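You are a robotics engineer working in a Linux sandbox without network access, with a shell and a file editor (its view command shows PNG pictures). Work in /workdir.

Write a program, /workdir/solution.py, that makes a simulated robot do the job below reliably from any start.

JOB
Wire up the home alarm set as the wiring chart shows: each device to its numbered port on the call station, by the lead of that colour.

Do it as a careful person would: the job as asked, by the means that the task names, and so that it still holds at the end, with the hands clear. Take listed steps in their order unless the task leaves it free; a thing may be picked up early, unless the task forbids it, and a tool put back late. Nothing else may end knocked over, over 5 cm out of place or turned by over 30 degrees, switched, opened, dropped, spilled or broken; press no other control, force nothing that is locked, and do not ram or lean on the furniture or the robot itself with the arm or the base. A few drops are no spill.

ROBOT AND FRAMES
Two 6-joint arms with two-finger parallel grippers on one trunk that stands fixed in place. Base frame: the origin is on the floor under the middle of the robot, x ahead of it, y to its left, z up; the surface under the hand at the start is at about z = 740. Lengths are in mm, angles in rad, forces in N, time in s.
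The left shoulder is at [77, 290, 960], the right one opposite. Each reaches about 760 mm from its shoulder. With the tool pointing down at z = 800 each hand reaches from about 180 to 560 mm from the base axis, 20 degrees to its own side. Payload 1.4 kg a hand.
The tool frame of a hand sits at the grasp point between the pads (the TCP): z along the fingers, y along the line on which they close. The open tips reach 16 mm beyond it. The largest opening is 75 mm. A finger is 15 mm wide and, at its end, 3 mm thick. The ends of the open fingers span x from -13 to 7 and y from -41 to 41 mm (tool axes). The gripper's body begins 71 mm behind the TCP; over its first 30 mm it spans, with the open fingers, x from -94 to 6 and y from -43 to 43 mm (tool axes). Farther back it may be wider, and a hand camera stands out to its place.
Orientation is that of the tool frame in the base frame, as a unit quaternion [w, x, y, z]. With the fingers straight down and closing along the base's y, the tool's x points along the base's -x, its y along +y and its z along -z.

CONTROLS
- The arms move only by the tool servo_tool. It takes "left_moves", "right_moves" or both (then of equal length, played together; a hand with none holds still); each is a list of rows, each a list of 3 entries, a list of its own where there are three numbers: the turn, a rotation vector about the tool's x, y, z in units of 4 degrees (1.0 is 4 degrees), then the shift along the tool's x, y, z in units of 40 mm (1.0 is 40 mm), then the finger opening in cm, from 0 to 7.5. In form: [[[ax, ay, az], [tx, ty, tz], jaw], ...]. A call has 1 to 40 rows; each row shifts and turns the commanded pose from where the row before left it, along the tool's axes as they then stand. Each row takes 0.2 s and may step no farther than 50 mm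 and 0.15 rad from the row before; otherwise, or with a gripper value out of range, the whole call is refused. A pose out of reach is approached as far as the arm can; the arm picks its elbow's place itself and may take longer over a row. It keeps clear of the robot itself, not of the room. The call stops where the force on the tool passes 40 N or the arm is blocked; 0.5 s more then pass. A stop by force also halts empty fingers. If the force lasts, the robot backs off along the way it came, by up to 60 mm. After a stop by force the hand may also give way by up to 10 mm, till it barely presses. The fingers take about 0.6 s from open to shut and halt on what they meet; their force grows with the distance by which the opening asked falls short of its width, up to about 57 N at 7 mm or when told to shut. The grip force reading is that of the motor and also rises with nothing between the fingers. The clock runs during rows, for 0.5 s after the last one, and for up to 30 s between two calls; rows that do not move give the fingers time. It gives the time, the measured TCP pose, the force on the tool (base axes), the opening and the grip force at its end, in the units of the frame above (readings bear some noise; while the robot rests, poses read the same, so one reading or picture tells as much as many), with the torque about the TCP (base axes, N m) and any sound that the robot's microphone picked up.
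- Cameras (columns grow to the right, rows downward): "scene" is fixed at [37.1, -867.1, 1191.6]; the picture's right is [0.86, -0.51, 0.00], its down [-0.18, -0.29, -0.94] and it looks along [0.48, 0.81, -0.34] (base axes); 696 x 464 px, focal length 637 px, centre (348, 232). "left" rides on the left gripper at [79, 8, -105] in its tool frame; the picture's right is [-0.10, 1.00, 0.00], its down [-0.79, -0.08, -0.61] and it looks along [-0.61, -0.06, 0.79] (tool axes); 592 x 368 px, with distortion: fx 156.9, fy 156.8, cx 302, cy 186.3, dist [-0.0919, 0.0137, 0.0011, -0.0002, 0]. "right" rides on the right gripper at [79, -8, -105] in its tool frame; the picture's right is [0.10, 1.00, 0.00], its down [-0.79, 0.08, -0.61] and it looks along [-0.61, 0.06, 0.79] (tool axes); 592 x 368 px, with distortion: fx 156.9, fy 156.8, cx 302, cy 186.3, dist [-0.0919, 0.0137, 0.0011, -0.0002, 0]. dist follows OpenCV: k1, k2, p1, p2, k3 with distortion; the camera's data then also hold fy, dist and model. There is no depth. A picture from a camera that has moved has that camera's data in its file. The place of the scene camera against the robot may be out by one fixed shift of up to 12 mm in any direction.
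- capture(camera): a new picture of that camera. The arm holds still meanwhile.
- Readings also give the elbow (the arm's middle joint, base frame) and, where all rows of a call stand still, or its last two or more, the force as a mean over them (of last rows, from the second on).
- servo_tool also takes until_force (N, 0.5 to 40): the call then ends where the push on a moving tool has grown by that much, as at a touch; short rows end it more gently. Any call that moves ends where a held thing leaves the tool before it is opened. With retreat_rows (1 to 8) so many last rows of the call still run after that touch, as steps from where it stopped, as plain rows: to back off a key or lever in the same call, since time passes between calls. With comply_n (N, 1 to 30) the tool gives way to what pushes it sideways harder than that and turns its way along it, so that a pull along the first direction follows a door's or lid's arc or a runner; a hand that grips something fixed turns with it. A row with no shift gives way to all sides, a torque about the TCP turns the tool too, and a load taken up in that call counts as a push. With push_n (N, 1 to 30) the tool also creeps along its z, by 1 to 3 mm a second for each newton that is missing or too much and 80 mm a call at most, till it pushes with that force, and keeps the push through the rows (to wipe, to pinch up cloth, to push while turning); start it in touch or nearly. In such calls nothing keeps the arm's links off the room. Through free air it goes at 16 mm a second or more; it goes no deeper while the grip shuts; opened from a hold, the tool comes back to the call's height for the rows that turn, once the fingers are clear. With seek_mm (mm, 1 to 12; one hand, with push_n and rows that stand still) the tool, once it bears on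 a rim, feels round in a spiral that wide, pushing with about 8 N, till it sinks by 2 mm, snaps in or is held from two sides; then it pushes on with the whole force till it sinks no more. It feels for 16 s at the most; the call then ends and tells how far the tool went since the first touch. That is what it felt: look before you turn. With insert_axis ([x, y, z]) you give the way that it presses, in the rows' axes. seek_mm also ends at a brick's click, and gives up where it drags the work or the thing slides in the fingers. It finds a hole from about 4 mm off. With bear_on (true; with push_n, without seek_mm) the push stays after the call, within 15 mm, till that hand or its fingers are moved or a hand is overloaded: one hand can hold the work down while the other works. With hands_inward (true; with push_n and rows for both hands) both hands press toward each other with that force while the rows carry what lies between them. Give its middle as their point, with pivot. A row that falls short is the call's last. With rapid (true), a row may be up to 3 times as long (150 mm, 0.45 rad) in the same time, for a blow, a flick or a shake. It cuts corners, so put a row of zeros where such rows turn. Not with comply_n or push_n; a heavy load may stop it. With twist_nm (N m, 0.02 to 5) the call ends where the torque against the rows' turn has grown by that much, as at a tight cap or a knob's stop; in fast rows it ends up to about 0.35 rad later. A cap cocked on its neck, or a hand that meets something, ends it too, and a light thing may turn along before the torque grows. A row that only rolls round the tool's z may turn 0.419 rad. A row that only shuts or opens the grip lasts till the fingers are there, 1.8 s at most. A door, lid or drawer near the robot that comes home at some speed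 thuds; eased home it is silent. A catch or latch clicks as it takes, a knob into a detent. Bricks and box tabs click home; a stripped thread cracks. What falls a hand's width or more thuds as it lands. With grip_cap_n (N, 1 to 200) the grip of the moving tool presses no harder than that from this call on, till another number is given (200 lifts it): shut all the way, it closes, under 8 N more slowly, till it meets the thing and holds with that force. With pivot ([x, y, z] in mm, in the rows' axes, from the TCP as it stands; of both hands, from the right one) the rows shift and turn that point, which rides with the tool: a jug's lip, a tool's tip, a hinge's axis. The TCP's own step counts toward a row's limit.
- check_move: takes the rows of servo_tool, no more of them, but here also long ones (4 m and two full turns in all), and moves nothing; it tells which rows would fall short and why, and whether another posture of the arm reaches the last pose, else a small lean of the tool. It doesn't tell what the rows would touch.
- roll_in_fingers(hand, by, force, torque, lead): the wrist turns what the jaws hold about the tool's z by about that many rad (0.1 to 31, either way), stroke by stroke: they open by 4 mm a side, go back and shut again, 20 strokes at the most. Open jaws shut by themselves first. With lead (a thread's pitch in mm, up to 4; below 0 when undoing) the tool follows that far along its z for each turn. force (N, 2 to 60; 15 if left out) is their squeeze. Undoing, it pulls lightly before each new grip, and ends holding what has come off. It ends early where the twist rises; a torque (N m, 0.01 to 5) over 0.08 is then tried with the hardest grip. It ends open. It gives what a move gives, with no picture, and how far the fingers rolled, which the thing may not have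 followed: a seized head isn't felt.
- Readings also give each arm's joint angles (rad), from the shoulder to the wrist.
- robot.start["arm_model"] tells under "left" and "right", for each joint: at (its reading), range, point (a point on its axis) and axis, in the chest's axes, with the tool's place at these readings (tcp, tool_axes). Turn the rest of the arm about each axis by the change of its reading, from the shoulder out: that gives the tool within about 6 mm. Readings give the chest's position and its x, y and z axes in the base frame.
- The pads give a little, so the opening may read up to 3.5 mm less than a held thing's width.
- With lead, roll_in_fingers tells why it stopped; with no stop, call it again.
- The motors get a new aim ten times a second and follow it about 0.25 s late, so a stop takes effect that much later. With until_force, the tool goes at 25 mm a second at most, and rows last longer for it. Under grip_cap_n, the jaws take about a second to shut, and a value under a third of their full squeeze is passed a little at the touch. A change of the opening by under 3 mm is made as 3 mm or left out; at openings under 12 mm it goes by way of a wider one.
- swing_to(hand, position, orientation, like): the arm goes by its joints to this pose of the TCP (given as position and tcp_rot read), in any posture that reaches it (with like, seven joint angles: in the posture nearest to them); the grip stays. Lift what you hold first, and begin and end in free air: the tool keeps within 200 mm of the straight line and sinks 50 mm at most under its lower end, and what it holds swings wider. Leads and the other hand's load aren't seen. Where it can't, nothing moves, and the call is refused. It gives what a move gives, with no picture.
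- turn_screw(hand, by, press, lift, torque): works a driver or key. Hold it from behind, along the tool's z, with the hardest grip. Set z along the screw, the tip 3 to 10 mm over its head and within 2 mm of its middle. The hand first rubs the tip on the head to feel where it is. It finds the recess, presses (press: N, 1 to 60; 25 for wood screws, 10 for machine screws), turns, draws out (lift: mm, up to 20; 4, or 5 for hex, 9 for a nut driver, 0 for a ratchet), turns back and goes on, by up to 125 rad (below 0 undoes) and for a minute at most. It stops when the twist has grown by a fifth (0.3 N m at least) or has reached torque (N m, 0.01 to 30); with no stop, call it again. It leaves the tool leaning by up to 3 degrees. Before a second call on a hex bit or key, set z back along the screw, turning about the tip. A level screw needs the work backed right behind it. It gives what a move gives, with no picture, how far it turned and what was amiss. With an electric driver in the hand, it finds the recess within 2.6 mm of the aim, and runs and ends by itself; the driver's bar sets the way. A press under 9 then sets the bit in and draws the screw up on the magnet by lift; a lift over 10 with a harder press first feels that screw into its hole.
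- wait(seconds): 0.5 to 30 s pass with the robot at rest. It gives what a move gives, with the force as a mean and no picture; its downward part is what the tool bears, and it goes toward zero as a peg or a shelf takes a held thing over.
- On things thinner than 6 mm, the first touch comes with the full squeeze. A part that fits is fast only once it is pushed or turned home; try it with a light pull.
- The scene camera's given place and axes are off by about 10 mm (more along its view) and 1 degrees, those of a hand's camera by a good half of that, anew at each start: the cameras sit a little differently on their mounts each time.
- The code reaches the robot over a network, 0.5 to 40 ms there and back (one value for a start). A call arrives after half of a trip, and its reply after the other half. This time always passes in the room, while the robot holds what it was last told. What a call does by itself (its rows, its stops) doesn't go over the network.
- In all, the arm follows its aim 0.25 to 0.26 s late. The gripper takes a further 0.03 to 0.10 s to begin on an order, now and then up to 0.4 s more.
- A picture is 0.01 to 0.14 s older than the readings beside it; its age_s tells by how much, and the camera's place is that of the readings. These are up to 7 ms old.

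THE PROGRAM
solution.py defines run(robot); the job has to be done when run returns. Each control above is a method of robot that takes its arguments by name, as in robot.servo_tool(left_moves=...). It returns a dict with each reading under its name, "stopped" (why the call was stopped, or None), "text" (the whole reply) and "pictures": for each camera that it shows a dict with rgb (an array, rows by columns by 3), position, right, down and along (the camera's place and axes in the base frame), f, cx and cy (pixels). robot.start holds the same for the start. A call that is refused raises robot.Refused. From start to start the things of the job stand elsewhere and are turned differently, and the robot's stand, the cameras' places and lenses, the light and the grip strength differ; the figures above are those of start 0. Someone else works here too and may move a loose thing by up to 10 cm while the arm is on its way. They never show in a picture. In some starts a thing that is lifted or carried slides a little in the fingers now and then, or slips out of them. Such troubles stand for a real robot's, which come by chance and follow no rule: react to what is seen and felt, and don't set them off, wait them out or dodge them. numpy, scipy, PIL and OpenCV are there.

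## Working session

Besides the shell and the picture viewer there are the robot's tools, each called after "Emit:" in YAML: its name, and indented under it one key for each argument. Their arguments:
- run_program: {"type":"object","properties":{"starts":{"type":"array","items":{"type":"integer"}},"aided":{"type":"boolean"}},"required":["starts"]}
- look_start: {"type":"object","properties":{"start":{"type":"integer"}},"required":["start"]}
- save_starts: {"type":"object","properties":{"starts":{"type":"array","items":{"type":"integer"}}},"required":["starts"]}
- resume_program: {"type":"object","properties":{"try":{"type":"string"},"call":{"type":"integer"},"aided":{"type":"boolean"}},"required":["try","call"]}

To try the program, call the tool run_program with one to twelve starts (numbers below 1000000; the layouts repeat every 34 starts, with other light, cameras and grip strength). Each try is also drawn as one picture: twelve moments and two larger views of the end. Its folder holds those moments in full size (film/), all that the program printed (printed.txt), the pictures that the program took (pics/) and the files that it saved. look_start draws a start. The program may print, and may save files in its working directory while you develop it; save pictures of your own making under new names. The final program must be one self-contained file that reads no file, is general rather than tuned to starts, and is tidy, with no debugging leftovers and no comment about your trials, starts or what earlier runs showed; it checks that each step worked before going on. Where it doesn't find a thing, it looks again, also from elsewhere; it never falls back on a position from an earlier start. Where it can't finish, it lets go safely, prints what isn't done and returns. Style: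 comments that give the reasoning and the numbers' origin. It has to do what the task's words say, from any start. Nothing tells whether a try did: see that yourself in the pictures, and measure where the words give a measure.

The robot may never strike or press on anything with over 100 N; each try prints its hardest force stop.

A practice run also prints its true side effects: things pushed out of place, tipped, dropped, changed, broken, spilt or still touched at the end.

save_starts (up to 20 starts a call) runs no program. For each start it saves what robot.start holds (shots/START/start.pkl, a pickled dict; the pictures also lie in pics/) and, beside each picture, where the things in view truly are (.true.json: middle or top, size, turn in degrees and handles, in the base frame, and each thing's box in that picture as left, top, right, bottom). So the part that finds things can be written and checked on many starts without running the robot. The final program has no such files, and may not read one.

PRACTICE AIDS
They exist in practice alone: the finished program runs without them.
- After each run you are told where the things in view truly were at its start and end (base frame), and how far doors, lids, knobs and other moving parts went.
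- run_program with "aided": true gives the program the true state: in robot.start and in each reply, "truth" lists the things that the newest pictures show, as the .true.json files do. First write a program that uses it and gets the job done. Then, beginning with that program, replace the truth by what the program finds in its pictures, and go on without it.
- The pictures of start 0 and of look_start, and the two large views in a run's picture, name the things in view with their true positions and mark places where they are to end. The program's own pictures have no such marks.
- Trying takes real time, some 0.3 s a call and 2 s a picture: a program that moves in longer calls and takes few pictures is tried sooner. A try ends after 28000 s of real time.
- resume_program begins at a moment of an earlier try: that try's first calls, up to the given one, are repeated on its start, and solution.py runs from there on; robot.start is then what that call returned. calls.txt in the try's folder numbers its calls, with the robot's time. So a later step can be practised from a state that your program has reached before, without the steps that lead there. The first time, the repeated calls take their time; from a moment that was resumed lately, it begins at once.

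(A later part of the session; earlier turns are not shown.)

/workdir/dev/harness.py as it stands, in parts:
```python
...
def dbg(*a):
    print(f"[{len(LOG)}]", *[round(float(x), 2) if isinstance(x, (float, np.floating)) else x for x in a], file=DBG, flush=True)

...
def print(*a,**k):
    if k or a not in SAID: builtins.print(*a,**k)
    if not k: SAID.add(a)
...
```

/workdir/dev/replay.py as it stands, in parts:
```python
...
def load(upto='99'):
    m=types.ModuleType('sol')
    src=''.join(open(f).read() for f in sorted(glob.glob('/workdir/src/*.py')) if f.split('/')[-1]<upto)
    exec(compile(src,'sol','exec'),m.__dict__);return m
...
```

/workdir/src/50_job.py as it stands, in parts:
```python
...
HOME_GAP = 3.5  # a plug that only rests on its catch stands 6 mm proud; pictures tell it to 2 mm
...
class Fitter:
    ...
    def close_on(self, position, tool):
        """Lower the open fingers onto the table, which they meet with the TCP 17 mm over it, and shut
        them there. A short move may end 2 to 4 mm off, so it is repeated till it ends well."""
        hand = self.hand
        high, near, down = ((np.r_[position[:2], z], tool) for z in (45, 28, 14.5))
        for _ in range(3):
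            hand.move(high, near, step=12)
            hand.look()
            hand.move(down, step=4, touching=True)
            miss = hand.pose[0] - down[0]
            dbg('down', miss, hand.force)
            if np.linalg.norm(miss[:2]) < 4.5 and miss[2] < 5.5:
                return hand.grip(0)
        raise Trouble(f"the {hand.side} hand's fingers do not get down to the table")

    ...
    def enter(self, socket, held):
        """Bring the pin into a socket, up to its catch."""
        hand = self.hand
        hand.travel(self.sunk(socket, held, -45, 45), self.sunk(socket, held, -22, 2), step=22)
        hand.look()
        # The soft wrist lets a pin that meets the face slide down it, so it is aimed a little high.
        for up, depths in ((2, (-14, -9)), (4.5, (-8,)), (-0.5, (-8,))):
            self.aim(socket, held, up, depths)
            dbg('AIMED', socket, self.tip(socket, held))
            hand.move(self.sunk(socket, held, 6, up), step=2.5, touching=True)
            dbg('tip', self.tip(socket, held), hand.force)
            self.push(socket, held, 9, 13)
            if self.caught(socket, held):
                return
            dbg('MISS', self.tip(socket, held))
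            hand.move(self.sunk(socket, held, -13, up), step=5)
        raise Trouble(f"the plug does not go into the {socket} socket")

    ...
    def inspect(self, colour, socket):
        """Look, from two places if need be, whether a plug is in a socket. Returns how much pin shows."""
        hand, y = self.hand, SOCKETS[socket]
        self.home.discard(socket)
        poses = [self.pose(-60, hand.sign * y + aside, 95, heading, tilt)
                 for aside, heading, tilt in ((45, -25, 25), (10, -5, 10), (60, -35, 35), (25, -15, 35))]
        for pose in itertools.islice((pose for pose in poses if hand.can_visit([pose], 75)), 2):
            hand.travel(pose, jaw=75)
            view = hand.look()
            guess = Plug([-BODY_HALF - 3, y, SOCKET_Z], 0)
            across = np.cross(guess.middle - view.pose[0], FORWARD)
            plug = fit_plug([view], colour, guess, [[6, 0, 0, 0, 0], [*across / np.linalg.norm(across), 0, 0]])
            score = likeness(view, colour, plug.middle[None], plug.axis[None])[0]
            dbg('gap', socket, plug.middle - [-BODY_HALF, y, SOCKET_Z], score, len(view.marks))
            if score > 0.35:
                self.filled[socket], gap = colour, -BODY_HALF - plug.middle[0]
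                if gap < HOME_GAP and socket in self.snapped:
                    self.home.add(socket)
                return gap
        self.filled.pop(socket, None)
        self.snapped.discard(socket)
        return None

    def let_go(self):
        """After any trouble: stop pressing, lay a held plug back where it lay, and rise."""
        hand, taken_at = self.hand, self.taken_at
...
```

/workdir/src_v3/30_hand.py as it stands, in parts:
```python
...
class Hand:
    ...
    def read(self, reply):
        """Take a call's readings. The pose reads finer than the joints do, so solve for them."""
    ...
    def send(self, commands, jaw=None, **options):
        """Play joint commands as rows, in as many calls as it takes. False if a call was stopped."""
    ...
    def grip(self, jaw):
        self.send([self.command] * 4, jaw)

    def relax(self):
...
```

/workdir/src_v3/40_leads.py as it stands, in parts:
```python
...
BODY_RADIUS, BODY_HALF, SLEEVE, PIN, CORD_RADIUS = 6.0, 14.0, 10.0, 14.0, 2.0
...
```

```bash
cd /workdir && python - <<'E'
p='src/50_job.py';s=open(p).read()
def rep(a,b):
    global s
    assert s.count(a)==1,(s.count(a),a)
    s=s.replace(a,b)
rep("((2, (-14, -9)), (4.5, (-8,)), (-0.5, (-8,)))","((1.7, (-14, -9)), (-1.5, (-8,)), (4.0, (-8,)))")
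rep('''                return hand.grip(0)
''','''                hand.send([hand.q + hand.bias] * 2)  # tips that bear on the table may stick on it
                return hand.grip(0)
''')
rep('''        self.home.discard(socket)
        poses =''','''        self.home.discard(socket)
        gap = None
        poses =''')
rep('''                self.filled[socket], gap = colour, -BODY_HALF - plug.middle[0]
                if gap < HOME_GAP and socket in self.snapped:
                    self.home.add(socket)
                return gap
        self.filled.pop(socket, None)
        self.snapped.discard(socket)
        return None
''','''                self.filled[socket], gap = colour, -BODY_HALF - plug.middle[0]
                if gap < HOME_GAP or socket not in self.snapped:
                    break
        if gap is None:
            self.filled.pop(socket, None)
            self.snapped.discard(socket)
        elif gap < HOME_GAP and socket in self.snapped:
            self.home.add(socket)
        return gap
''')
open(p,'w').write(s)
p='src/30_hand.py';s=open(p).read()
rep('''        self.send([self.command] * 4, jaw)
''','''        """Open or shut the fingers. A stop by force halts them, so they are then told again."""
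        for _ in range(3):
            if self.send([self.command] * 4, jaw):
                break
''')
open(p,'w').write(s)
E
cat > dev/t_moved.py <<'E'
import sys,glob,re,pickle;import numpy as np
for n in map(int,sys.argv[1:]):
  for d in sorted(glob.glob('/workdir/runs/%03d_*'%n)):
    D=pickle.load(open(d+'/log.pkl','rb'));L=open(d+'/dbg.txt').read().splitlines()
    downs=[int(l[1:l.index(']')]) for l in L if '] down' in l]
    side=lambda k:'left' if 'left_moves' in D['log'][k-1]['kw'] else 'right'
    first={s:min([k for k in downs if side(k)==s]+[9999]) for s in('left','right')}
    last={t['name']:(0,np.array(t['centre'])) for t in D['start'].get('truth',[])}
    for k,e in enumerate(D['log'],1):
        for t in e.get('r',{}).get('truth',[]) if e['name']=='capture' else []:
            nm=t['name'];c=np.array(t['centre'])
            if 'plug' in nm:continue
            lim=first['left'] if nm[:3] in('red','gre') and 'lead' in nm else first['right'] if 'lead' in nm else 9999
            if nm in last and k<lim and np.linalg.norm(c-last[nm][1])>8:print(d[-12:],nm,last[nm],k,c)
            last[nm]=(k,c)
    for k,e in enumerate(D['log'],1):
        st=e.get('r',{}).get('stopped')
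        if st and 'blocked' not in st and 'limit' not in st:print(d[-12:],k,st[:150])
E
python dev/t_moved.py 16 17 22 23 25 26; python build.py dev
```

```text
/016_start10 red lead (21, array([369., 388., 743.])) 24 [346. 278. 761.]
/016_start10 red lead (28, array([353., 268., 761.])) 30 [355. 258. 757.]
/016_start10 red lead (30, array([355., 258., 757.])) 38 [361. 230. 750.]
/016_start10 green lead (106, array([493., 485., 743.])) 110 [305. 407. 745.]
/016_start10 green lead (122, array([305., 407., 743.])) 125 [320. 350. 749.]
/016_start10 green lead (125, array([320., 350., 749.])) 127 [328. 343. 751.]
/016_start10 green lead (140, array([334., 338., 751.])) 148 [345. 332. 750.]
/016_start10 green lead (158, array([344., 333., 750.])) 161 [364. 188. 765.]
/016_start10 red lead (158, array([361., 230., 750.])) 161 [362. 203. 750.]
/016_start10 green lead (185, array([374., 184., 765.])) 193 [382. 182. 766.]
/016_start10 yellow lead (212, array([ 468., -313.,  743.])) 215 [ 336. -288.  743.]
/016_start10 yellow lead (229, array([ 337., -288.,  743.])) 232 [ 333. -177.  749.]
/016_start10 yellow lead (232, array([ 333., -177.,  749.])) 234 [ 341. -171.  751.]
/016_start10 yellow lead (256, array([ 348., -165.,  750.])) 264 [ 357. -161.  750.]
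/016_start10 yellow lead (274, array([ 357., -161.,  750.])) 277 [351. -70. 759.]
/016_start10 yellow lead (283, array([359., -61., 759.])) 291 [366. -52. 759.]
/016_start10 blue lead (303, array([ 600., -295.,  743.])) 306 [ 348. -239.  749.]
/016_start10 blue lead (318, array([ 349., -240.,  743.])) 321 [ 351. -205.  751.]
/016_start10 blue lead (321, array([ 351., -205.,  751.])) 323 [ 361. -198.  751.]
/016_start10 blue lead (327, array([ 368., -200.,  751.])) 335 [ 385. -199.  750.]
/016_start19 red lead (19, array([320., 244., 743.])) 22 [322. 202. 750.]
/016_start19 red lead (22, array([322., 202., 750.])) 24 [329. 197. 751.]
/016_start19 red lead (28, array([334., 194., 751.])) 36 [346. 184. 751.]
/016_start19 red lead (46, array([345., 185., 751.])) 49 [353. 127. 759.]
/016_start19 red lead (55, array([360., 117., 759.])) 63 [367. 109. 759.]
/016_start19 green lead (107, array([576., 288., 743.])) 110 [343. 303. 749.]
/016_start19 green lead (110, array([343., 303., 749.])) 114 [342. 297. 743.]
/016_start19 green lead (122, array([342., 298., 743.])) 125 [352. 273. 750.]
/016_start19 green lead (125, array([352., 273., 750.])) 127 [361. 267. 750.]
/016_start19 green lead (131, array([368., 267., 750.])) 139 [383. 264. 750.]
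/016_start19 green lead (145, array([383., 264., 750.])) 149 [378. 257. 750.]
s/016_start2 red lead (21, array([372., 276., 743.])) 24 [336. 290. 744.]
s/016_start2 red lead (38, array([341., 296., 743.])) 41 [353. 201. 751.]
s/016_start2 red lead (47, array([364., 194., 751.])) 55 [372. 191. 751.]
s/016_start2 red lead (67, array([372., 192., 751.])) 70 [334. 121. 752.]
s/016_start2 red lead (70, array([334., 121., 752.])) 74 [340. 110. 751.]
s/016_start2 red lead (82, array([340., 110., 751.])) 85 [354.  78. 759.]
s/016_start2 red lead (91, array([361.,  68., 759.])) 99 [368.  61. 758.]
s/016_start2 green lead (111, array([509., 315., 743.])) 114 [325. 287. 744.]
s/016_start2 green lead (126, array([325., 288., 743.])) 129 [325. 247. 749.]
s/016_start2 green lead (129, array([325., 247., 749.])) 131 [333. 238. 752.]
s/016_start2 green lead (135, array([338., 234., 751.])) 143 [348. 227. 750.]
s/016_start2 green lead (155, array([348., 228., 751.])) 158 [366.  89. 766.]
s/016_start2 green lead (164, array([375.,  84., 767.])) 172 [385.  81. 766.]
s/016_start2 yellow lead (193, array([ 392., -420.,  743.])) 196 [ 334. -264.  762.]
s/016_start2 yellow lead (196, array([ 334., -264.,  762.])) 198 [ 341. -253.  763.]
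s/016_start2 yellow lead (202, array([ 345., -249.,  763.])) 210 [ 358. -217.  751.]
s/016_start2 yellow lead (220, array([ 357., -217.,  750.])) 223 [ 355. -141.  756.]
s/016_start2 yellow lead (229, array([ 367., -128.,  757.])) 237 [ 384. -117.  756.]
s/016_start2 blue lead (249, array([ 545., -481.,  743.])) 252 [ 320. -390.  743.]
s/016_start2 blue lead (264, array([ 320., -391.,  743.])) 267 [ 327. -341.  751.]
s/016_start2 blue lead (273, array([ 337., -335.,  751.])) 281 [ 349. -327.  750.]
s/016_start2 blue lead (291, array([ 349., -328.,  751.])) 294 [ 366. -182.  765.]
s/016_start2 blue lead (300, array([ 376., -178.,  766.])) 308 [ 385. -173.  766.]
/016_start21 red lead (21, array([406., 393., 743.])) 24 [317. 341. 744.]
/016_start21 red lead (36, array([317., 341., 743.])) 39 [331. 233. 750.]
/016_start21 red lead (39, array([331., 233., 750.])) 41 [339. 228. 752.]
/016_start21 red lead (45, array([343., 227., 751.])) 53 [353. 220. 750.]
/016_start21 red lead (63, array([353., 220., 750.])) 66 [352. 128. 759.]
/016_start21 red lead (66, array([352., 128., 759.])) 68 [357. 121. 760.]
/016_start21 red lead (72, array([360., 117., 760.])) 80 [367. 109. 759.]
/016_start21 yellow lead (321, array([ 297., -344.,  742.])) 324 [ 324. -215.  750.]
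/016_start21 yellow lead (330, array([ 336., -210.,  751.])) 338 [ 348. -203.  751.]
/016_start21 yellow lead (348, array([ 347., -204.,  751.])) 351 [ 351. -118.  759.]
/016_start21 yellow lead (357, array([ 359., -108.,  759.])) 365 [366. -99. 758.]
/016_start21 blue lead (377, array([ 452., -419.,  743.])) 380 [ 318. -341.  744.]
/016_start21 blue lead (392, array([ 319., -341.,  743.])) 395 [ 327. -292.  750.]
/016_start21 blue lead (401, array([ 338., -284.,  751.])) 409 [ 349. -277.  751.]
/016_start21 blue lead (419, array([ 349., -277.,  750.])) 422 [ 365. -132.  766.]
/016_start21 blue lead (428, array([ 374., -126.,  767.])) 436 [ 383. -124.  766.]
s/016_start4 green lead (21, array([573., 373., 745.])) 25 [571. 381. 743.]
s/016_start4 red lead (21, array([513., 378., 743.])) 25 [328. 332. 745.]
s/016_start4 red lead (37, array([328., 333., 743.])) 40 [336. 230. 751.]
s/016_start4 red lead (46, array([346., 225., 751.])) 54 [356. 219. 751.]
s/016_start4 green lead (122, array([572., 384., 743.])) 126 [313. 248. 749.]
s/016_start4 red lead (122, array([356., 219., 751.])) 126 [352. 205. 751.]
s/016_start4 green lead (138, array([311., 253., 743.])) 141 [314. 272. 751.]
s/016_start4 green lead (147, array([329., 265., 753.])) 152 [323. 271. 751.]
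s/016_start4 green lead (156, array([330., 267., 754.])) 164 [343. 261. 752.]
s/016_start4 green lead (174, array([342., 261., 752.])) 177 [338. 248. 753.]
s/016_start4 green lead (177, array([338., 248., 753.])) 181 [352. 270. 756.]
s/016_start4 green lead (189, array([352., 270., 756.])) 192 [367. 139. 773.]
s/016_start4 green lead (192, array([367., 139., 773.])) 194 [374. 133. 775.]
s/016_start4 green lead (198, array([378., 133., 775.])) 206 [386. 131. 775.]
s/016_start4 yellow lead (225, array([ 273., -362.,  741.])) 228 [ 319. -220.  749.]
s/016_start4 yellow lead (243, array([ 333., -213.,  752.])) 251 [ 343. -209.  750.]
s/016_start4 yellow lead (261, array([ 343., -209.,  750.])) 264 [ 350. -119.  758.]
s/016_start4 yellow lead (264, array([ 350., -119.,  758.])) 266 [ 356. -112.  759.]
s/016_start4 yellow lead (270, array([ 359., -110.,  759.])) 278 [ 366. -100.  758.]
s/016_start8 red lead (21, array([457., 419., 743.])) 24 [293. 393. 744.]
s/016_start8 green lead (21, array([599., 405., 747.])) 28 [594. 410. 743.]
s/016_start8 red lead (36, array([294., 394., 742.])) 39 [323. 280. 750.]
s/016_start8 red lead (39, array([323., 280., 750.])) 41 [331. 275. 752.]
s/016_start8 red lead (45, array([336., 272., 751.])) 53 [347. 267. 750.]
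s/016_start8 red lead (63, array([347., 267., 751.])) 66 [352. 178. 758.]
s/016_start8 red lead (66, array([352., 178., 758.])) 68 [356. 170. 759.]
s/016_start8 red lead (72, array([360., 165., 759.])) 80 [368. 157. 758.]
s/016_start8 green lead (92, array([594., 410., 743.])) 96 [314. 382. 744.]
s/016_start8 green lead (108, array([314., 382., 743.])) 111 [317. 339. 750.]
s/016_start8 green lead (117, array([330., 330., 751.])) 125 [340. 325. 751.]
s/016_start8 green lead (135, array([340., 325., 751.])) 138 [367. 186. 767.]
s/016_start8 green lead (144, array([376., 182., 768.])) 152 [384. 180. 768.]
s/016_start8 yellow lead (171, array([ 518., -281.,  743.])) 174 [ 345. -283.  745.]
s/016_start8 yellow lead (188, array([ 345., -284.,  743.])) 191 [ 337. -178.  749.]
s/016_start8 yellow lead (191, array([ 337., -178.,  749.])) 193 [ 345. -171.  751.]
s/016_start8 yellow lead (197, array([ 351., -167.,  751.])) 205 [ 360. -162.  750.]
s/016_start8 yellow lead (215, array([ 360., -162.,  750.])) 218 [352. -70. 758.]
s/016_start8 yellow lead (218, array([352., -70., 758.])) 220 [357. -64. 760.]
s/016_start8 yellow lead (222, array([355., -67., 758.])) 224 [360. -59. 759.]
s/016_start8 yellow lead (224, array([360., -59., 759.])) 232 [366. -53. 758.]
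s/016_start8 blue lead (244, array([ 526., -392.,  743.])) 247 [ 319. -290.  744.]
s/016_start8 blue lead (259, array([ 319., -290.,  743.])) 262 [ 328. -245.  750.]
s/016_start8 blue lead (262, array([ 328., -245.,  750.])) 264 [ 335. -237.  751.]
s/016_start8 blue lead (268, array([ 338., -236.,  750.])) 276 [ 350. -228.  750.]
s/016_start8 blue lead (286, array([ 350., -228.,  750.])) 289 [366. -81. 765.]
s/016_start8 blue lead (295, array([376., -75., 766.])) 303 [384. -74. 766.]
/017_start10 red lead (21, array([369., 389., 743.])) 25 [321. 385. 749.]
/017_start10 red lead (37, array([322., 384., 743.])) 40 [333. 282. 751.]
/017_start10 red lead (40, array([333., 282., 751.])) 42 [341. 275. 752.]
/017_start10 red lead (48, array([345., 273., 751.])) 56 [355. 268. 751.]
/017_start10 red lead (66, array([354., 268., 751.])) 69 [352. 178. 760.]
/017_start10 red lead (77, array([359., 170., 760.])) 85 [367. 160. 759.]
/017_start10 green lead (97, array([494., 486., 743.])) 101 [313. 390. 751.]
/017_start10 green lead (101, array([313., 390., 751.])) 105 [355. 387. 743.]
/017_start10 green lead (113, array([354., 387., 743.])) 117 [333. 427. 750.]
/017_start10 green lead (131, array([332., 426., 743.])) 135 [302. 351. 746.]
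/017_start10 green lead (149, array([302., 355., 742.])) 152 [314. 337. 749.]
/017_start10 green lead (152, array([314., 337., 749.])) 154 [322. 331. 751.]
/017_start10 green lead (158, array([327., 328., 751.])) 166 [340. 320. 751.]
/017_start10 green lead (176, array([341., 320., 751.])) 179 [366. 188. 766.]
/017_start10 green lead (244, array([378., 189., 762.])) 248 [370. 193. 762.]
/017_start10 green lead (248, array([370., 193., 762.])) 251 [351. 279. 760.]
/017_start10 green lead (251, array([351., 279., 760.])) 255 [346. 277. 766.]
/017_start10 green lead (265, array([345., 276., 765.])) 269 [342. 310. 766.]
/017_start10 red lead (265, array([371., 171., 755.])) 269 [368. 163. 759.]
/017_start10 green lead (285, array([343., 308., 762.])) 288 [360. 190. 768.]
/017_start10 green lead (294, array([370., 186., 769.])) 302 [380. 182. 770.]
/017_start10 yellow lead (321, array([ 468., -312.,  743.])) 324 [ 335. -287.  743.]
/017_start10 yellow lead (338, array([ 336., -286.,  743.])) 341 [ 332. -175.  750.]
/017_start10 yellow lead (341, array([ 332., -175.,  750.])) 343 [ 341. -169.  752.]
/017_start10 yellow lead (347, array([ 346., -167.,  751.])) 355 [ 357. -160.  750.]
/017_start10 yellow lead (365, array([ 357., -160.,  751.])) 368 [352. -69. 759.]
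/017_start10 yellow lead (374, array([358., -61., 760.])) 382 [366. -52. 759.]
/017_start10 blue lead (394, array([ 602., -296.,  743.])) 397 [ 353. -254.  744.]
/017_start10 blue lead (409, array([ 352., -255.,  743.])) 412 [ 342. -277.  744.]
/017_start10 blue lead (426, array([ 343., -278.,  743.])) 429 [ 343. -252.  752.]
/017_start10 blue lead (429, array([ 343., -252.,  752.])) 431 [ 348. -245.  753.]
/017_start10 blue lead (435, array([ 351., -245.,  752.])) 443 [ 361. -235.  751.]
/017_start10 blue lead (453, array([ 361., -235.,  751.])) 456 [371. -79. 772.]
/017_start10 blue lead (456, array([371., -79., 772.])) 458 [378. -73. 774.]
/017_start10 blue lead (462, array([383., -73., 774.])) 470 [391. -71. 774.]
/017_start17 red lead (21, array([377., 397., 743.])) 24 [367. 255. 751.]
/017_start17 red lead (50, array([382., 248., 750.])) 53 [335. 184. 751.]
/017_start17 red lead (53, array([335., 184., 751.])) 57 [339. 173. 750.]
/017_start17 red lead (65, array([339., 173., 750.])) 68 [352. 126. 759.]
/017_start17 red lead (74, array([359., 119., 759.])) 82 [367. 109. 759.]
/017_start17 green lead (94, array([529., 362., 743.])) 98 [320. 336. 751.]
/017_start17 green lead (98, array([320., 336., 751.])) 102 [320. 335. 743.]
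/017_start17 green lead (110, array([321., 335., 743.])) 113 [326. 290. 751.]
/017_start17 green lead (127, array([337., 279., 752.])) 135 [347. 273. 751.]
/017_start17 green lead (145, array([347., 273., 751.])) 148 [367. 138. 766.]
/017_start17 green lead (148, array([367., 138., 766.])) 150 [374. 132. 767.]
/017_start17 green lead (154, array([377., 133., 767.])) 164 [386. 130. 766.]
/017_start17 yellow lead (183, array([ 321., -297.,  743.])) 186 [ 323. -221.  749.]
/017_start17 yellow lead (186, array([ 323., -221.,  749.])) 188 [ 335. -214.  752.]
/017_start17 yellow lead (196, array([ 338., -212.,  751.])) 204 [ 350. -206.  750.]
/017_start17 yellow lead (214, array([ 350., -206.,  750.])) 217 [ 350. -121.  758.]
/017_start17 yellow lead (217, array([ 350., -121.,  758.])) 219 [ 356. -115.  760.]
/017_start17 yellow lead (229, array([ 356., -113.,  758.])) 237 [ 366. -102.  758.]
/017_start17 blue lead (249, array([ 588., -391.,  743.])) 253 [ 338. -340.  747.]
/017_start17 blue lead (265, array([ 337., -342.,  743.])) 269 [ 344. -369.  746.]
/017_start17 blue lead (283, array([ 343., -369.,  743.])) 286 [ 305. -296.  744.]
/017_start17 blue lead (300, array([ 305., -298.,  743.])) 303 [ 318. -274.  750.]
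/017_start17 blue lead (303, array([ 318., -274.,  750.])) 305 [ 325. -270.  752.]
/017_start17 blue lead (313, array([ 330., -265.,  751.])) 321 [ 343. -257.  751.]
/017_start17 blue lead (331, array([ 343., -256.,  751.])) 334 [ 366. -130.  766.]
/017_start17 blue lead (342, array([ 375., -127.,  766.])) 350 [ 385. -123.  766.]
/017_start19 red lead (19, array([320., 243., 743.])) 22 [322. 202. 750.]
/017_start19 red lead (22, array([322., 202., 750.])) 24 [329. 197. 751.]
/017_start19 red lead (32, array([335., 192., 751.])) 40 [346. 183. 750.]
/017_start19 red lead (50, array([345., 185., 751.])) 53 [353. 128. 758.]
/017_start19 red lead (59, array([360., 118., 759.])) 67 [367. 108. 758.]
/017_start19 green lead (79, array([581., 284., 743.])) 82 [347. 301. 746.]
/017_start19 green lead (94, array([347., 297., 744.])) 97 [356. 271. 750.]
/017_start19 green lead (109, array([373., 268., 752.])) 117 [385. 264. 750.]
/017_start19 green lead (139, array([383., 269., 750.])) 146 [388. 277. 754.]
/017_start19 yellow lead (162, array([ 271., -250.,  741.])) 165 [ 303. -193.  750.]
/017_start19 yellow lead (165, array([ 303., -193.,  750.])) 167 [ 313. -187.  752.]
/017_start19 yellow lead (171, array([ 319., -185.,  752.])) 179 [ 332. -181.  751.]
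/017_start19 yellow lead (189, array([ 331., -181.,  751.])) 192 [ 351. -115.  759.]
/017_start19 yellow lead (198, array([ 358., -109.,  759.])) 206 [367. -99. 759.]
/017_start19 blue lead (218, array([ 611., -366.,  743.])) 222 [ 330. -337.  749.]
/017_start19 blue lead (234, array([ 330., -338.,  743.])) 238 [ 333. -365.  750.]
/017_start19 blue lead (252, array([ 332., -362.,  743.])) 255 [ 308. -303.  744.]
/017_start19 blue lead (269, array([ 308., -304.,  743.])) 272 [ 319. -280.  750.]
/017_start19 blue lead (272, array([ 319., -280.,  750.])) 274 [ 327. -273.  752.]
/017_start19 blue lead (292, array([ 333., -267.,  753.])) 300 [ 344. -260.  750.]
/017_start19 blue lead (310, array([ 344., -259.,  750.])) 313 [ 365. -132.  766.]
/017_start19 blue lead (319, array([ 374., -127.,  766.])) 329 [ 384. -124.  766.]
/017_start19 green lead (368, array([388., 274., 749.])) 371 [376. 329. 756.]
/017_start19 green lead (371, array([376., 329., 756.])) 375 [409. 321. 754.]
/017_start19 green lead (391, array([409., 321., 754.])) 394 [360. 143. 762.]
/017_start19 green lead (406, array([371., 138., 766.])) 416 [380. 135. 767.]
/017_start20 red lead (21, array([432., 207., 743.])) 25 [323. 229. 749.]
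/017_start20 red lead (37, array([323., 230., 743.])) 40 [331. 131. 751.]
/017_start20 red lead (40, array([331., 131., 751.])) 42 [338. 126. 752.]
/017_start20 red lead (46, array([342., 125., 751.])) 54 [352. 119. 750.]
/017_start20 red lead (64, array([353., 117., 751.])) 67 [351.  28. 760.]
/017_start20 red lead (67, array([351.,  28., 760.])) 69 [356.  20. 761.]
/017_start20 red lead (73, array([359.,  18., 760.])) 85 [352. 119. 750.]
/017_start20 red lead (97, array([353., 119., 750.])) 100 [353.  25. 759.]
/017_start20 red lead (106, array([360.,  17., 759.])) 114 [367.   9. 759.]
/017_start20 green lead (133, array([585., 267., 743.])) 136 [342. 262. 744.]
/017_start20 green lead (150, array([343., 262., 743.])) 153 [337. 208. 750.]
/017_start20 green lead (159, array([347., 201., 751.])) 167 [355. 194. 750.]
/017_start20 green lead (177, array([355., 194., 750.])) 180 [366.  38. 765.]
/017_start20 green lead (180, array([366.,  38., 765.])) 182 [371.  32. 767.]
/017_start20 green lead (192, array([376.,  32., 766.])) 204 [376.  41. 762.]
/017_start20 yellow lead (266, array([ 289., -293.,  742.])) 269 [ 305. -266.  749.]
/017_start20 yellow lead (269, array([ 305., -266.,  749.])) 271 [ 316. -257.  751.]
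/017_start20 yellow lead (301, array([ 324., -251.,  750.])) 313 [ 287. -294.  742.]
/017_start20 yellow lead (327, array([ 288., -294.,  742.])) 330 [ 317. -232.  752.]
/017_start20 yellow lead (330, array([ 317., -232.,  752.])) 332 [ 331. -224.  753.]
/017_start20 yellow lead (334, array([ 334., -223.,  753.])) 336 [ 343. -219.  753.]
/017_start20 yellow lead (340, array([ 341., -219.,  753.])) 348 [ 358. -218.  751.]
/017_start20 yellow lead (354, array([ 358., -218.,  751.])) 358 [ 370. -209.  750.]
/017_start20 yellow lead (358, array([ 370., -209.,  750.])) 361 [ 349. -236.  751.]
/017_start20 yellow lead (361, array([ 349., -236.,  751.])) 365 [ 357. -230.  751.]
/017_start20 yellow lead (373, array([ 356., -230.,  751.])) 376 [ 361. -182.  757.]
/017_start20 yellow lead (384, array([ 370., -173.,  757.])) 392 [ 388. -163.  756.]
/017_start20 blue lead (404, array([ 460., -397.,  743.])) 407 [ 334. -429.  743.]
/017_start20 blue lead (419, array([ 334., -430.,  743.])) 422 [ 328. -386.  751.]
/017_start20 blue lead (428, array([ 337., -378.,  752.])) 436 [ 349. -370.  751.]
/017_start20 blue lead (446, array([ 349., -370.,  750.])) 449 [ 366. -230.  766.]
/017_start20 blue lead (481, array([ 377., -225.,  766.])) 489 [ 385. -223.  766.]
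/017_start21 red lead (21, array([407., 393., 743.])) 25 [328. 340. 749.]
/017_start21 red lead (37, array([328., 340., 743.])) 40 [334. 235. 750.]
/017_start21 red lead (40, array([334., 235., 750.])) 42 [342. 229. 751.]
/017_start21 red lead (50, array([347., 227., 751.])) 58 [356. 222. 750.]
/017_start21 red lead (68, array([355., 222., 750.])) 71 [353. 127. 758.]
/017_start21 red lead (71, array([353., 127., 758.])) 73 [358. 118. 760.]
/017_start21 red lead (79, array([361., 115., 759.])) 87 [367. 108. 758.]
/017_start21 green lead (105, array([609., 305., 743.])) 109 [339. 318. 752.]
/017_start21 green lead (109, array([339., 318., 752.])) 113 [338. 317. 743.]
/017_start21 green lead (121, array([338., 317., 743.])) 124 [327. 293. 750.]
/017_start21 green lead (142, array([338., 283., 752.])) 150 [347. 277. 750.]
/017_start21 green lead (160, array([347., 276., 751.])) 163 [365. 137. 767.]
/017_start21 green lead (171, array([375., 132., 767.])) 179 [384. 130. 767.]
/017_start21 yellow lead (198, array([ 297., -344.,  742.])) 201 [ 321. -216.  749.]
/017_start21 yellow lead (201, array([ 321., -216.,  749.])) 203 [ 331. -211.  752.]
/017_start21 yellow lead (207, array([ 337., -208.,  751.])) 215 [ 347. -203.  750.]
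/017_start21 yellow lead (225, array([ 347., -203.,  750.])) 228 [ 351. -120.  758.]
/017_start21 yellow lead (234, array([ 358., -111.,  759.])) 242 [ 366. -101.  758.]
/017_start21 blue lead (254, array([ 452., -419.,  743.])) 258 [ 327. -341.  750.]
/017_start21 blue lead (270, array([ 327., -342.,  743.])) 273 [ 330. -295.  750.]
/017_start21 blue lead (273, array([ 330., -295.,  750.])) 275 [ 337. -291.  752.]
/017_start21 blue lead (279, array([ 341., -288.,  752.])) 287 [ 352. -280.  751.]
/017_start21 blue lead (297, array([ 352., -280.,  751.])) 300 [ 366. -131.  766.]
/017_start21 blue lead (306, array([ 375., -127.,  766.])) 314 [ 385. -123.  766.]
s/017_start4 red lead (21, array([513., 378., 743.])) 25 [335. 337. 746.]
s/017_start4 red lead (59, array([334., 336., 743.])) 63 [312. 294. 748.]
s/017_start4 red lead (77, array([312., 294., 743.])) 80 [329. 225. 750.]
s/017_start4 red lead (80, array([329., 225., 750.])) 82 [337. 219. 751.]
s/017_start4 red lead (86, array([340., 218., 751.])) 94 [350. 212. 750.]
s/017_start4 red lead (104, array([350., 212., 750.])) 107 [352. 127. 758.]
s/017_start4 red lead (113, array([359., 120., 759.])) 121 [367. 110. 759.]
s/017_start4 green lead (133, array([571., 382., 743.])) 136 [319. 319. 744.]
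s/017_start4 green lead (150, array([318., 319., 743.])) 154 [340. 360. 750.]
s/017_start4 green lead (168, array([338., 361., 743.])) 172 [314. 293. 746.]
s/017_start4 green lead (186, array([314., 300., 743.])) 189 [322. 287. 751.]
s/017_start4 green lead (203, array([333., 278., 754.])) 215 [342. 271. 752.]
s/017_start4 green lead (267, array([341., 271., 752.])) 270 [366. 137. 765.]
s/017_start4 green lead (270, array([366., 137., 765.])) 272 [376. 131. 767.]
s/017_start4 green lead (278, array([380., 132., 766.])) 286 [389. 130. 766.]
s/017_start4 yellow lead (305, array([ 273., -361.,  741.])) 308 [ 317. -220.  749.]
s/017_start4 yellow lead (308, array([ 317., -220.,  749.])) 310 [ 330. -214.  752.]
s/017_start4 yellow lead (314, array([ 333., -213.,  751.])) 322 [ 343. -209.  750.]
s/017_start4 yellow lead (332, array([ 344., -208.,  750.])) 335 [ 351. -117.  759.]
s/017_start4 yellow lead (341, array([ 359., -112.,  759.])) 349 [ 366. -102.  759.]
s/017_start4 blue lead (359, array([ 558., -308.,  743.])) 363 [ 328. -318.  747.]
s/017_start4 blue lead (375, array([ 327., -322.,  743.])) 379 [ 331. -351.  749.]
s/017_start4 blue lead (393, array([ 330., -350.,  743.])) 396 [ 309. -286.  743.]
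s/017_start4 blue lead (410, array([ 311., -286.,  743.])) 413 [ 321. -280.  750.]
s/017_start4 blue lead (413, array([ 321., -280.,  750.])) 415 [ 326. -274.  752.]
s/017_start4 blue lead (427, array([ 333., -268.,  753.])) 435 [ 343. -259.  751.]
s/017_start4 blue lead (445, array([ 343., -259.,  751.])) 448 [ 366. -129.  765.]
s/017_start4 blue lead (454, array([ 376., -125.,  765.])) 462 [ 387. -122.  765.]
s/017_start4 674 stopped in row 7 (left hand): the held thing left the tool; the commanded pose is now the measured one
1235 lines
```

Emit:
run_program:
  starts: [49,50,51,52,54,55,56,58]
  aided: true

```text
start 49: the program ran to its end; ended at 497 s after 334 calls; force stops 0; side effects: none; picture: runs/028_start49/film.png
truly, at the start (base frame, mm): green lead middle [545.0, 365.0, 743.0]; green plug middle [650.0, 336.0, 746.0], turned -119.0 degrees; red lead middle [319.0, 304.0, 743.0]; red plug middle [428.0, 309.0, 746.0], turned -101.0 degrees; red plug middle [418.0, 259.0, 746.0], turned -101.0 degrees; yellow lead middle [291.0, -245.0, 742.0]; yellow plug middle [400.0, -250.0, 746.0], turned -106.0 degrees; yellow plug middle [386.0, -300.0, 746.0], turned -106.0 degrees; blue lead middle [593.0, -294.0, 743.0]; blue plug middle [706.0, -288.0, 746.0], turned -119.0 degrees; blue plug middle [681.0, -334.0, 746.0], turned -119.0 degrees; chestnut bar middle [495.0, 680.0, 748.0], turned -2.0 degrees
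truly, at the end (base frame, mm): green lead middle [386.0, 130.0, 766.0]; green plug middle [463.0, 22.0, 774.0], turned -90.0 degrees; green plug middle [463.0, 238.0, 774.0], turned -90.0 degrees; red lead middle [367.0, 108.0, 758.0]; red plug middle [463.0, 66.0, 774.0], turned -90.0 degrees; red plug middle [463.0, 150.0, 774.0], turned -90.0 degrees; yellow lead middle [366.0, -97.0, 758.0]; yellow plug middle [463.0, -138.0, 774.0], turned -90.0 degrees; yellow plug middle [463.0, -66.0, 774.0], turned -90.0 degrees; blue lead middle [386.0, -121.0, 767.0]; blue plug middle [463.0, -225.0, 774.0], turned -91.0 degrees; blue plug middle [463.0, -22.0, 774.0], turned -90.0 degrees; medicine cup middle [370.0, -540.0, 760.0], turned -90.0 degrees; mist baffle middle [475.0, -530.0, 754.0], turned -90.0 degrees; air filter middle [395.0, -640.0, 754.0], turned -90.0 degrees; chestnut bar middle [495.0, 680.0, 748.0], turned -2.0 degrees
All eight plugs are home.

start 50: the program ran to its end; ended at 486 s after 323 calls; force stops 0; side effects: none; picture: runs/028_start50/film.png
truly, at the start (base frame, mm): green lead middle [506.0, 322.0, 743.0]; green plug middle [593.0, 387.0, 746.0], turned -67.0 degrees; green plug middle [614.0, 339.0, 746.0], turned -67.0 degrees; red lead middle [274.0, 241.0, 741.0]; red plug middle [380.0, 266.0, 746.0], turned -90.0 degrees; red plug middle [380.0, 214.0, 746.0], turned -90.0 degrees; yellow lead middle [406.0, -381.0, 743.0]; yellow plug middle [511.0, -352.0, 746.0], turned -89.0 degrees; yellow plug middle [512.0, -404.0, 746.0], turned -89.0 degrees; blue lead middle [529.0, -535.0, 743.0]; blue plug middle [615.0, -484.0, 746.0], turned -59.0 degrees; blue plug middle [642.0, -528.0, 746.0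], turned -59.0 degrees; medicine cup middle [370.0, -590.0, 760.0], turned -90.0 degrees; mist baffle middle [475.0, -580.0, 754.0], turned -90.0 degrees; air filter middle [395.0, -690.0, 754.0], turned -90.0 degrees
truly, at the end (base frame, mm): green lead middle [386.0, 80.0, 766.0]; green plug middle [463.0, -28.0, 774.0], turned -90.0 degrees; green plug middle [463.0, 188.0, 774.0], turned -90.0 degrees; red lead middle [368.0, 57.0, 759.0]; red plug middle [463.0, 16.0, 774.0], turned -90.0 degrees; red plug middle [463.0, 100.0, 774.0], turned -90.0 degrees; yellow lead middle [366.0, -148.0, 759.0]; yellow plug middle [463.0, -188.0, 774.0], turned -90.0 degrees; yellow plug middle [463.0, -116.0, 774.0], turned -90.0 degrees; blue lead middle [386.0, -174.0, 769.0]; blue plug middle [463.0, -275.0, 774.0], turned -90.0 degrees; blue plug middle [463.0, -72.0, 774.0], turned -90.0 degrees; medicine cup middle [370.0, -590.0, 760.0], turned -90.0 degrees; mist baffle middle [475.0, -580.0, 754.0], turned -90.0 degrees; chestnut bar middle [495.0, 630.0, 748.0], turned -2.0 degrees; air filter middle [395.0, -690.0, 754.0], turned -90.0 degrees
All eight plugs are home.

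start 51: the program ran to its end; ended at 646 s after 430 calls; force stops 0; side effects: none; picture: runs/028_start51/film.png
truly, at the start (base frame, mm): green lead middle [529.0, 367.0, 743.0]; green plug middle [633.0, 399.0, 746.0], turned -87.0 degrees; green plug middle [636.0, 347.0, 746.0], turned -87.0 degrees; red lead middle [378.0, 398.0, 743.0]; red plug middle [479.0, 356.0, 746.0], turned -127.0 degrees; red plug middle [445.0, 313.0, 746.0], turned -127.0 degrees; yellow lead middle [321.0, -297.0, 743.0]; yellow plug middle [430.0, -300.0, 746.0], turned -105.0 degrees; yellow plug middle [416.0, -350.0, 746.0], turned -105.0 degrees; blue lead middle [588.0, -390.0, 743.0]; blue plug middle [697.0, -384.0, 746.0], turned -101.0 degrees; blue plug middle [687.0, -435.0, 746.0], turned -101.0 degrees; medicine cup middle [370.0, -540.0, 760.0], turned -90.0 degrees; air filter middle [395.0, -640.0, 754.0], turned -90.0 degrees; mist baffle middle [475.0, -530.0, 754.0], turned -90.0 degrees; chestnut bar middle [495.0, 680.0, 748.0], turned -2.0 degrees
truly, at the end (base frame, mm): green lead middle [387.0, 130.0, 765.0]; green plug middle [463.0, 22.0, 774.0], turned -90.0 degrees; green plug middle [463.0, 238.0, 774.0], turned -90.0 degrees; red lead middle [367.0, 108.0, 758.0]; red plug middle [463.0, 66.0, 774.0], turned -90.0 degrees; red plug middle [463.0, 150.0, 774.0], turned -90.0 degrees; yellow lead middle [366.0, -101.0, 759.0]; yellow plug middle [463.0, -138.0, 774.0], turned -90.0 degrees; yellow plug middle [463.0, -66.0, 774.0], turned -90.0 degrees; blue lead middle [385.0, -123.0, 766.0]; blue plug middle [463.0, -225.0, 774.0], turned -90.0 degrees; blue plug middle [463.0, -22.0, 774.0], turned -90.0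 degrees; medicine cup middle [370.0, -540.0, 760.0], turned -90.0 degrees; mist baffle middle [475.0, -530.0, 754.0], turned -90.0 degrees; air filter middle [395.0, -640.0, 754.0], turned -90.0 degrees; chestnut bar middle [495.0, 680.0, 748.0], turned -2.0 degrees
the plug does not go into the port 2 socket; trying again
All eight plugs are home.

start 52: the program ran to its end; ended at 1079 s after 752 calls; force stops 6, the hardest at 40 N; side effects: none; picture: runs/028_start52/film.png
truly, at the start (base frame, mm): green lead middle [615.0, 342.0, 743.0]; green plug middle [722.0, 360.0, 746.0], turned -94.0 degrees; red lead middle [366.0, 323.0, 743.0]; red plug middle [475.0, 320.0, 746.0], turned -105.0 degrees; red plug middle [462.0, 270.0, 746.0], turned -105.0 degrees; yellow lead middle [429.0, -374.0, 743.0]; yellow plug middle [538.0, -374.0, 746.0], turned -104.0 degrees; yellow plug middle [525.0, -425.0, 746.0], turned -104.0 degrees; blue lead middle [612.0, -530.0, 743.0]; blue plug middle [702.0, -469.0, 746.0], turned -70.0 degrees; blue plug middle [720.0, -518.0, 746.0], turned -70.0 degrees; chestnut bar middle [495.0, 630.0, 748.0], turned -2.0 degrees
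truly, at the end (base frame, mm): green lead middle [388.0, 80.0, 766.0]; green plug middle [463.0, -28.0, 774.0], turned -90.0 degrees; green plug middle [463.0, 188.0, 774.0], turned -90.0 degrees; red lead middle [367.0, 58.0, 759.0]; red plug middle [463.0, 16.0, 774.0], turned -90.0 degrees; red plug middle [463.0, 100.0, 774.0], turned -90.0 degrees; yellow lead middle [366.0, -152.0, 758.0]; yellow plug middle [463.0, -188.0, 774.0], turned -90.0 degrees; yellow plug middle [463.0, -116.0, 774.0], turned -90.0 degrees; blue lead middle [371.0, -173.0, 762.0]; blue plug middle [463.0, -72.0, 774.0], turned -90.0 degrees; blue plug middle [463.0, -275.0, 774.0], turned -90.0 degrees; medicine cup middle [370.0, -590.0, 760.0], turned -90.0 degrees; mist baffle middle [475.0, -580.0, 754.0], turned -90.0 degrees; air filter middle [395.0, -690.0, 754.0], turned -90.0 degrees; chestnut bar middle [495.0, 630.0, 748.0], turned -2.0 degrees
the right hand's fingers do not get down to the table; trying again
the blue cord is no longer where it was seen; trying again
the blue plug is no longer where it was seen; trying again
the right hand did not get to its place; trying again
All eight plugs are home.

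start 54: the program ran to its end; ended at 533 s after 344 calls; force stops 0; side effects: none; picture: runs/028_start54/film.png
truly, at the start (base frame, mm): green lead middle [588.0, 270.0, 743.0]; green plug middle [693.0, 247.0, 746.0], turned -113.0 degrees; green plug middle [672.0, 199.0, 746.0], turned -113.0 degrees; red lead middle [433.0, 207.0, 743.0]; yellow lead middle [288.0, -293.0, 742.0]; yellow plug middle [397.0, -285.0, 746.0], turned -99.0 degrees; yellow plug middle [388.0, -336.0, 746.0], turned -99.0 degrees; blue lead middle [461.0, -397.0, 743.0]; blue plug middle [563.0, -439.0, 746.0], turned -128.0 degrees; blue plug middle [530.0, -479.0, 746.0], turned -128.0 degrees; chestnut bar middle [495.0, 580.0, 748.0], turned -2.0 degrees; balm box middle [620.0, 580.0, 749.0], turned 2.0 degrees
truly, at the end (base frame, mm): green lead middle [387.0, 30.0, 766.0]; green plug middle [463.0, -78.0, 774.0], turned -90.0 degrees; green plug middle [463.0, 138.0, 774.0], turned -90.0 degrees; red lead middle [367.0, 8.0, 759.0]; red plug middle [463.0, -34.0, 774.0], turned -90.0 degrees; red plug middle [463.0, 50.0, 774.0], turned -90.0 degrees; yellow lead middle [366.0, -199.0, 759.0]; yellow plug middle [463.0, -238.0, 774.0], turned -91.0 degrees; yellow plug middle [463.0, -166.0, 774.0], turned -90.0 degrees; blue lead middle [387.0, -223.0, 765.0]; blue plug middle [463.0, -325.0, 774.0], turned -90.0 degrees; blue plug middle [463.0, -122.0, 774.0], turned -90.0 degrees; medicine cup middle [370.0, -640.0, 760.0], turned -90.0 degrees; chestnut bar middle [495.0, 580.0, 748.0], turned -2.0 degrees; mist baffle middle [475.0, -630.0, 754.0], turned -90.0 degrees; air filter middle [395.0, -740.0, 754.0], turned -90.0 degrees
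All eight plugs are home.

start 55: the program ran to its end; ended at 512 s after 336 calls; force stops 0; side effects: none; picture: runs/028_start55/film.png
truly, at the start (base frame, mm): green lead middle [609.0, 305.0, 743.0]; green plug middle [714.0, 321.0, 746.0], turned -91.0 degrees; green plug middle [713.0, 269.0, 746.0], turned -91.0 degrees; red lead middle [406.0, 391.0, 743.0]; red plug middle [511.0, 363.0, 746.0], turned -119.0 degrees; red plug middle [486.0, 317.0, 746.0], turned -119.0 degrees; yellow lead middle [297.0, -344.0, 742.0]; yellow plug middle [395.0, -296.0, 746.0], turned -78.0 degrees; yellow plug middle [406.0, -347.0, 746.0], turned -78.0 degrees; blue lead middle [452.0, -419.0, 743.0]; blue plug middle [552.0, -376.0, 746.0], turned -81.0 degrees; blue plug middle [561.0, -427.0, 746.0], turned -81.0 degrees; chestnut bar middle [495.0, 680.0, 748.0], turned -2.0 degrees
truly, at the end (base frame, mm): green lead middle [384.0, 130.0, 767.0]; green plug middle [463.0, 22.0, 774.0], turned -91.0 degrees; green plug middle [463.0, 238.0, 774.0], turned -90.0 degrees; red lead middle [367.0, 108.0, 759.0]; red plug middle [463.0, 66.0, 774.0], turned -90.0 degrees; red plug middle [463.0, 150.0, 774.0], turned -90.0 degrees; yellow lead middle [366.0, -102.0, 759.0]; yellow plug middle [463.0, -138.0, 774.0], turned -90.0 degrees; yellow plug middle [463.0, -66.0, 774.0], turned -90.0 degrees; blue lead middle [387.0, -123.0, 765.0]; blue plug middle [463.0, -225.0, 774.0], turned -90.0 degrees; blue plug middle [463.0, -22.0, 774.0], turned -90.0 degrees; medicine cup middle [370.0, -540.0, 760.0], turned -90.0 degrees; mist baffle middle [475.0, -530.0, 754.0], turned -90.0 degrees; air filter middle [395.0, -640.0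, 754.0], turned -90.0 degrees; chestnut bar middle [495.0, 680.0, 748.0], turned -2.0 degrees
All eight plugs are home.

start 56: the program ran to its end; ended at 591 s after 381 calls; force stops 0; side effects: none; picture: runs/028_start56/film.png
truly, at the start (base frame, mm): green lead middle [563.0, 365.0, 743.0]; green plug middle [666.0, 331.0, 746.0], turned -122.0 degrees; green plug middle [638.0, 287.0, 746.0], turned -122.0 degrees; red lead middle [271.0, 223.0, 741.0]; red plug middle [371.0, 266.0, 746.0], turned -81.0 degrees; red plug middle [380.0, 215.0, 746.0], turned -81.0 degrees; yellow lead middle [314.0, -326.0, 743.0]; yellow plug middle [421.0, -342.0, 746.0], turned -112.0 degrees; yellow plug middle [401.0, -390.0, 746.0], turned -112.0 degrees; blue lead middle [593.0, -479.0, 743.0]; blue plug middle [698.0, -507.0, 746.0], turned -119.0 degrees
truly, at the end (base frame, mm): green lead middle [387.0, 30.0, 766.0]; green plug middle [463.0, -78.0, 774.0], turned -90.0 degrees; green plug middle [463.0, 138.0, 774.0], turned -89.0 degrees; red lead middle [368.0, 7.0, 759.0]; red plug middle [463.0, -34.0, 774.0], turned -90.0 degrees; red plug middle [463.0, 50.0, 774.0], turned -90.0 degrees; yellow lead middle [366.0, -200.0, 759.0]; yellow plug middle [463.0, -238.0, 774.0], turned -90.0 degrees; yellow plug middle [463.0, -166.0, 774.0], turned -90.0 degrees; blue lead middle [385.0, -223.0, 766.0]; blue plug middle [463.0, -325.0, 774.0], turned -91.0 degrees; blue plug middle [463.0, -122.0, 774.0], turned -90.0 degrees; medicine cup middle [370.0, -640.0, 760.0], turned -90.0 degrees; chestnut bar middle [495.0, 580.0, 748.0], turned -2.0 degrees; mist baffle middle [475.0, -630.0, 754.0], turned -90.0 degrees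; air filter middle [395.0, -740.0, 754.0], turned -90.0 degrees
truly, parts that move: red mailer right inner wall turns from 90 (shut) to 0 (open) degrees: 0 at the start, 0 to 0 on the way, 0 at the end
All eight plugs are home.

start 58: the program ran to its end; ended at 633 s after 376 calls; force stops 0; side effects: none; picture: runs/028_start58/film.png
truly, at the start (base frame, mm): green lead middle [630.0, 444.0, 743.0]; green plug middle [737.0, 468.0, 746.0], turned -91.0 degrees; green plug middle [736.0, 416.0, 746.0], turned -91.0 degrees; red lead middle [388.0, 370.0, 743.0]; red plug middle [485.0, 419.0, 746.0], turned -77.0 degrees; red plug middle [497.0, 368.0, 746.0], turned -77.0 degrees; yellow lead middle [363.0, -258.0, 743.0]; yellow plug middle [472.0, -249.0, 746.0], turned -99.0 degrees; yellow plug middle [464.0, -300.0, 746.0], turned -99.0 degrees; blue lead middle [598.0, -287.0, 743.0]; blue plug middle [705.0, -306.0, 746.0], turned -114.0 degrees; blue plug middle [684.0, -353.0, 746.0], turned -114.0 degrees; medicine cup middle [420.0, -490.0, 760.0], turned -90.0 degrees; air filter middle [445.0, -590.0, 754.0], turned -90.0 degrees; mist baffle middle [525.0, -480.0, 754.0], turned -90.0 degrees
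truly, at the end (base frame, mm): green lead middle [440.0, 180.0, 765.0]; green plug middle [513.0, 72.0, 774.0], turned -90.0 degrees; green plug middle [513.0, 288.0, 774.0], turned -90.0 degrees; red lead middle [417.0, 158.0, 759.0]; red plug middle [513.0, 116.0, 774.0], turned -90.0 degrees; red plug middle [513.0, 200.0, 774.0], turned -90.0 degrees; yellow lead middle [416.0, -52.0, 759.0]; yellow plug middle [513.0, -88.0, 774.0], turned -90.0 degrees; yellow plug middle [513.0, -16.0, 774.0], turned -90.0 degrees; blue lead middle [438.0, -73.0, 764.0]; blue plug middle [512.0, -175.0, 774.0], turned -90.0 degrees; blue plug middle [513.0, 28.0, 774.0], turned -90.0 degrees; medicine cup middle [420.0, -490.0, 760.0], turned -90.0 degrees; mist baffle middle [525.0, -480.0, 754.0], turned -90.0 degrees; air filter middle [445.0, -590.0, 754.0], turned -90.0 degrees
All eight plugs are home.
```

```bash
cd /workdir && python dev/sum.py 28; python dev/t_moved.py 28
```

```text
49: S S 67:tow g S S S S 207:tow b 223:tow b S 289:MISS 301:MISS S (334 calls)
50: S S 71:tow g S S 150:tow y S 212:MISS S 230:tow b 269:no S S (323 calls)
51: S 43:tow r S 89:tow g 124:no 126:no 132:gap5.2/0.91 S 170:MISS 178:MISS 188:MISS 189:<the plug does not go into the port 2 socket> 197:gap2.7/0.0 199:gap3.2/-0.0 201:tow g S S 308:MISS S 326:tow b 365:no 367:no 373:gap5.7/1.0 S S (430 calls)
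52: 40:no 42:no 48:gap3.7/0.94 S S 98:tow g 133:no 135:no 141:gap5.6/0.81 S S 192:tow y S S 268:tow b 279:<the right hand's fingers do not get down to the table> 286:tow b 297:<the right hand's fingers do not get down to the table> 304:tow b 322:tow b 324:<the blue cord is no longer where it was seen> 335:<the blue plug is no longer where it was seen> 344:tow b 366:tow b 368:<the blue cord is no longer where it was seen> 375:tow b 384:tow b 399:stop(force) 399:<the right hand did not get to its place> 402:stop(force) 406:tow b 417:tow b 438:tow b 446:stop(force) 449:stop(force) 452:stop(force) 460:tow b 498:tow b 513:tow b 539:tow b 565:tow b 580:stop(force) 580:<the right hand did not get to its place> 595:tow b 620:tow b S 720:MISS 731:no 733:no 739:gap8.2/1.01 S (752 calls)
54: 11:tow r S S 83:tow g S S 190:no 192:no S S 240:tow b 277:no 279:no 285:gap5.6/0.95 S S (344 calls)
55: 13:tow r S S 85:tow g 99:handy 0 21 S S S S 228:tow b 242:handy 0 21 269:no 271:no S S 320:gap1.5/0.54 322:gap1.0/0.59 (336 calls)
56: S 59:MISS S 79:tow g 114:no 116:no 122:gap5.4/0.51 S 132:gap3.9/0.58 S 198:stop(blocked) 198:no 200:stop(blocked) 200:no 206:gap7.3/0.98 211:no 213:no 219:gap4.5/0.98 S S 261:tow b 300:no 302:no 308:gap6.8/1.0 S 340:MISS S 367:gap6.1/0.4 (381 calls)
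58: 32:no 34:no 40:gap3.5/0.99 45:no 47:no S 86:no 88:no 94:gap4.5/0.98 S 108:tow g 145:no 147:no 153:gap6.1/0.89 S S S S 260:tow b 295:no 297:no 303:gap6.7/1.0 308:no S 343:MISS S (376 calls)
ctl mean [-0.3  0.1 -0.2] sd [1.1 1.1 1.1] max [4.  3.9 4.4]
down mean [0.4 0.1 3.9] sd [2.1 1.2 2.2] bad 29 of 121
```

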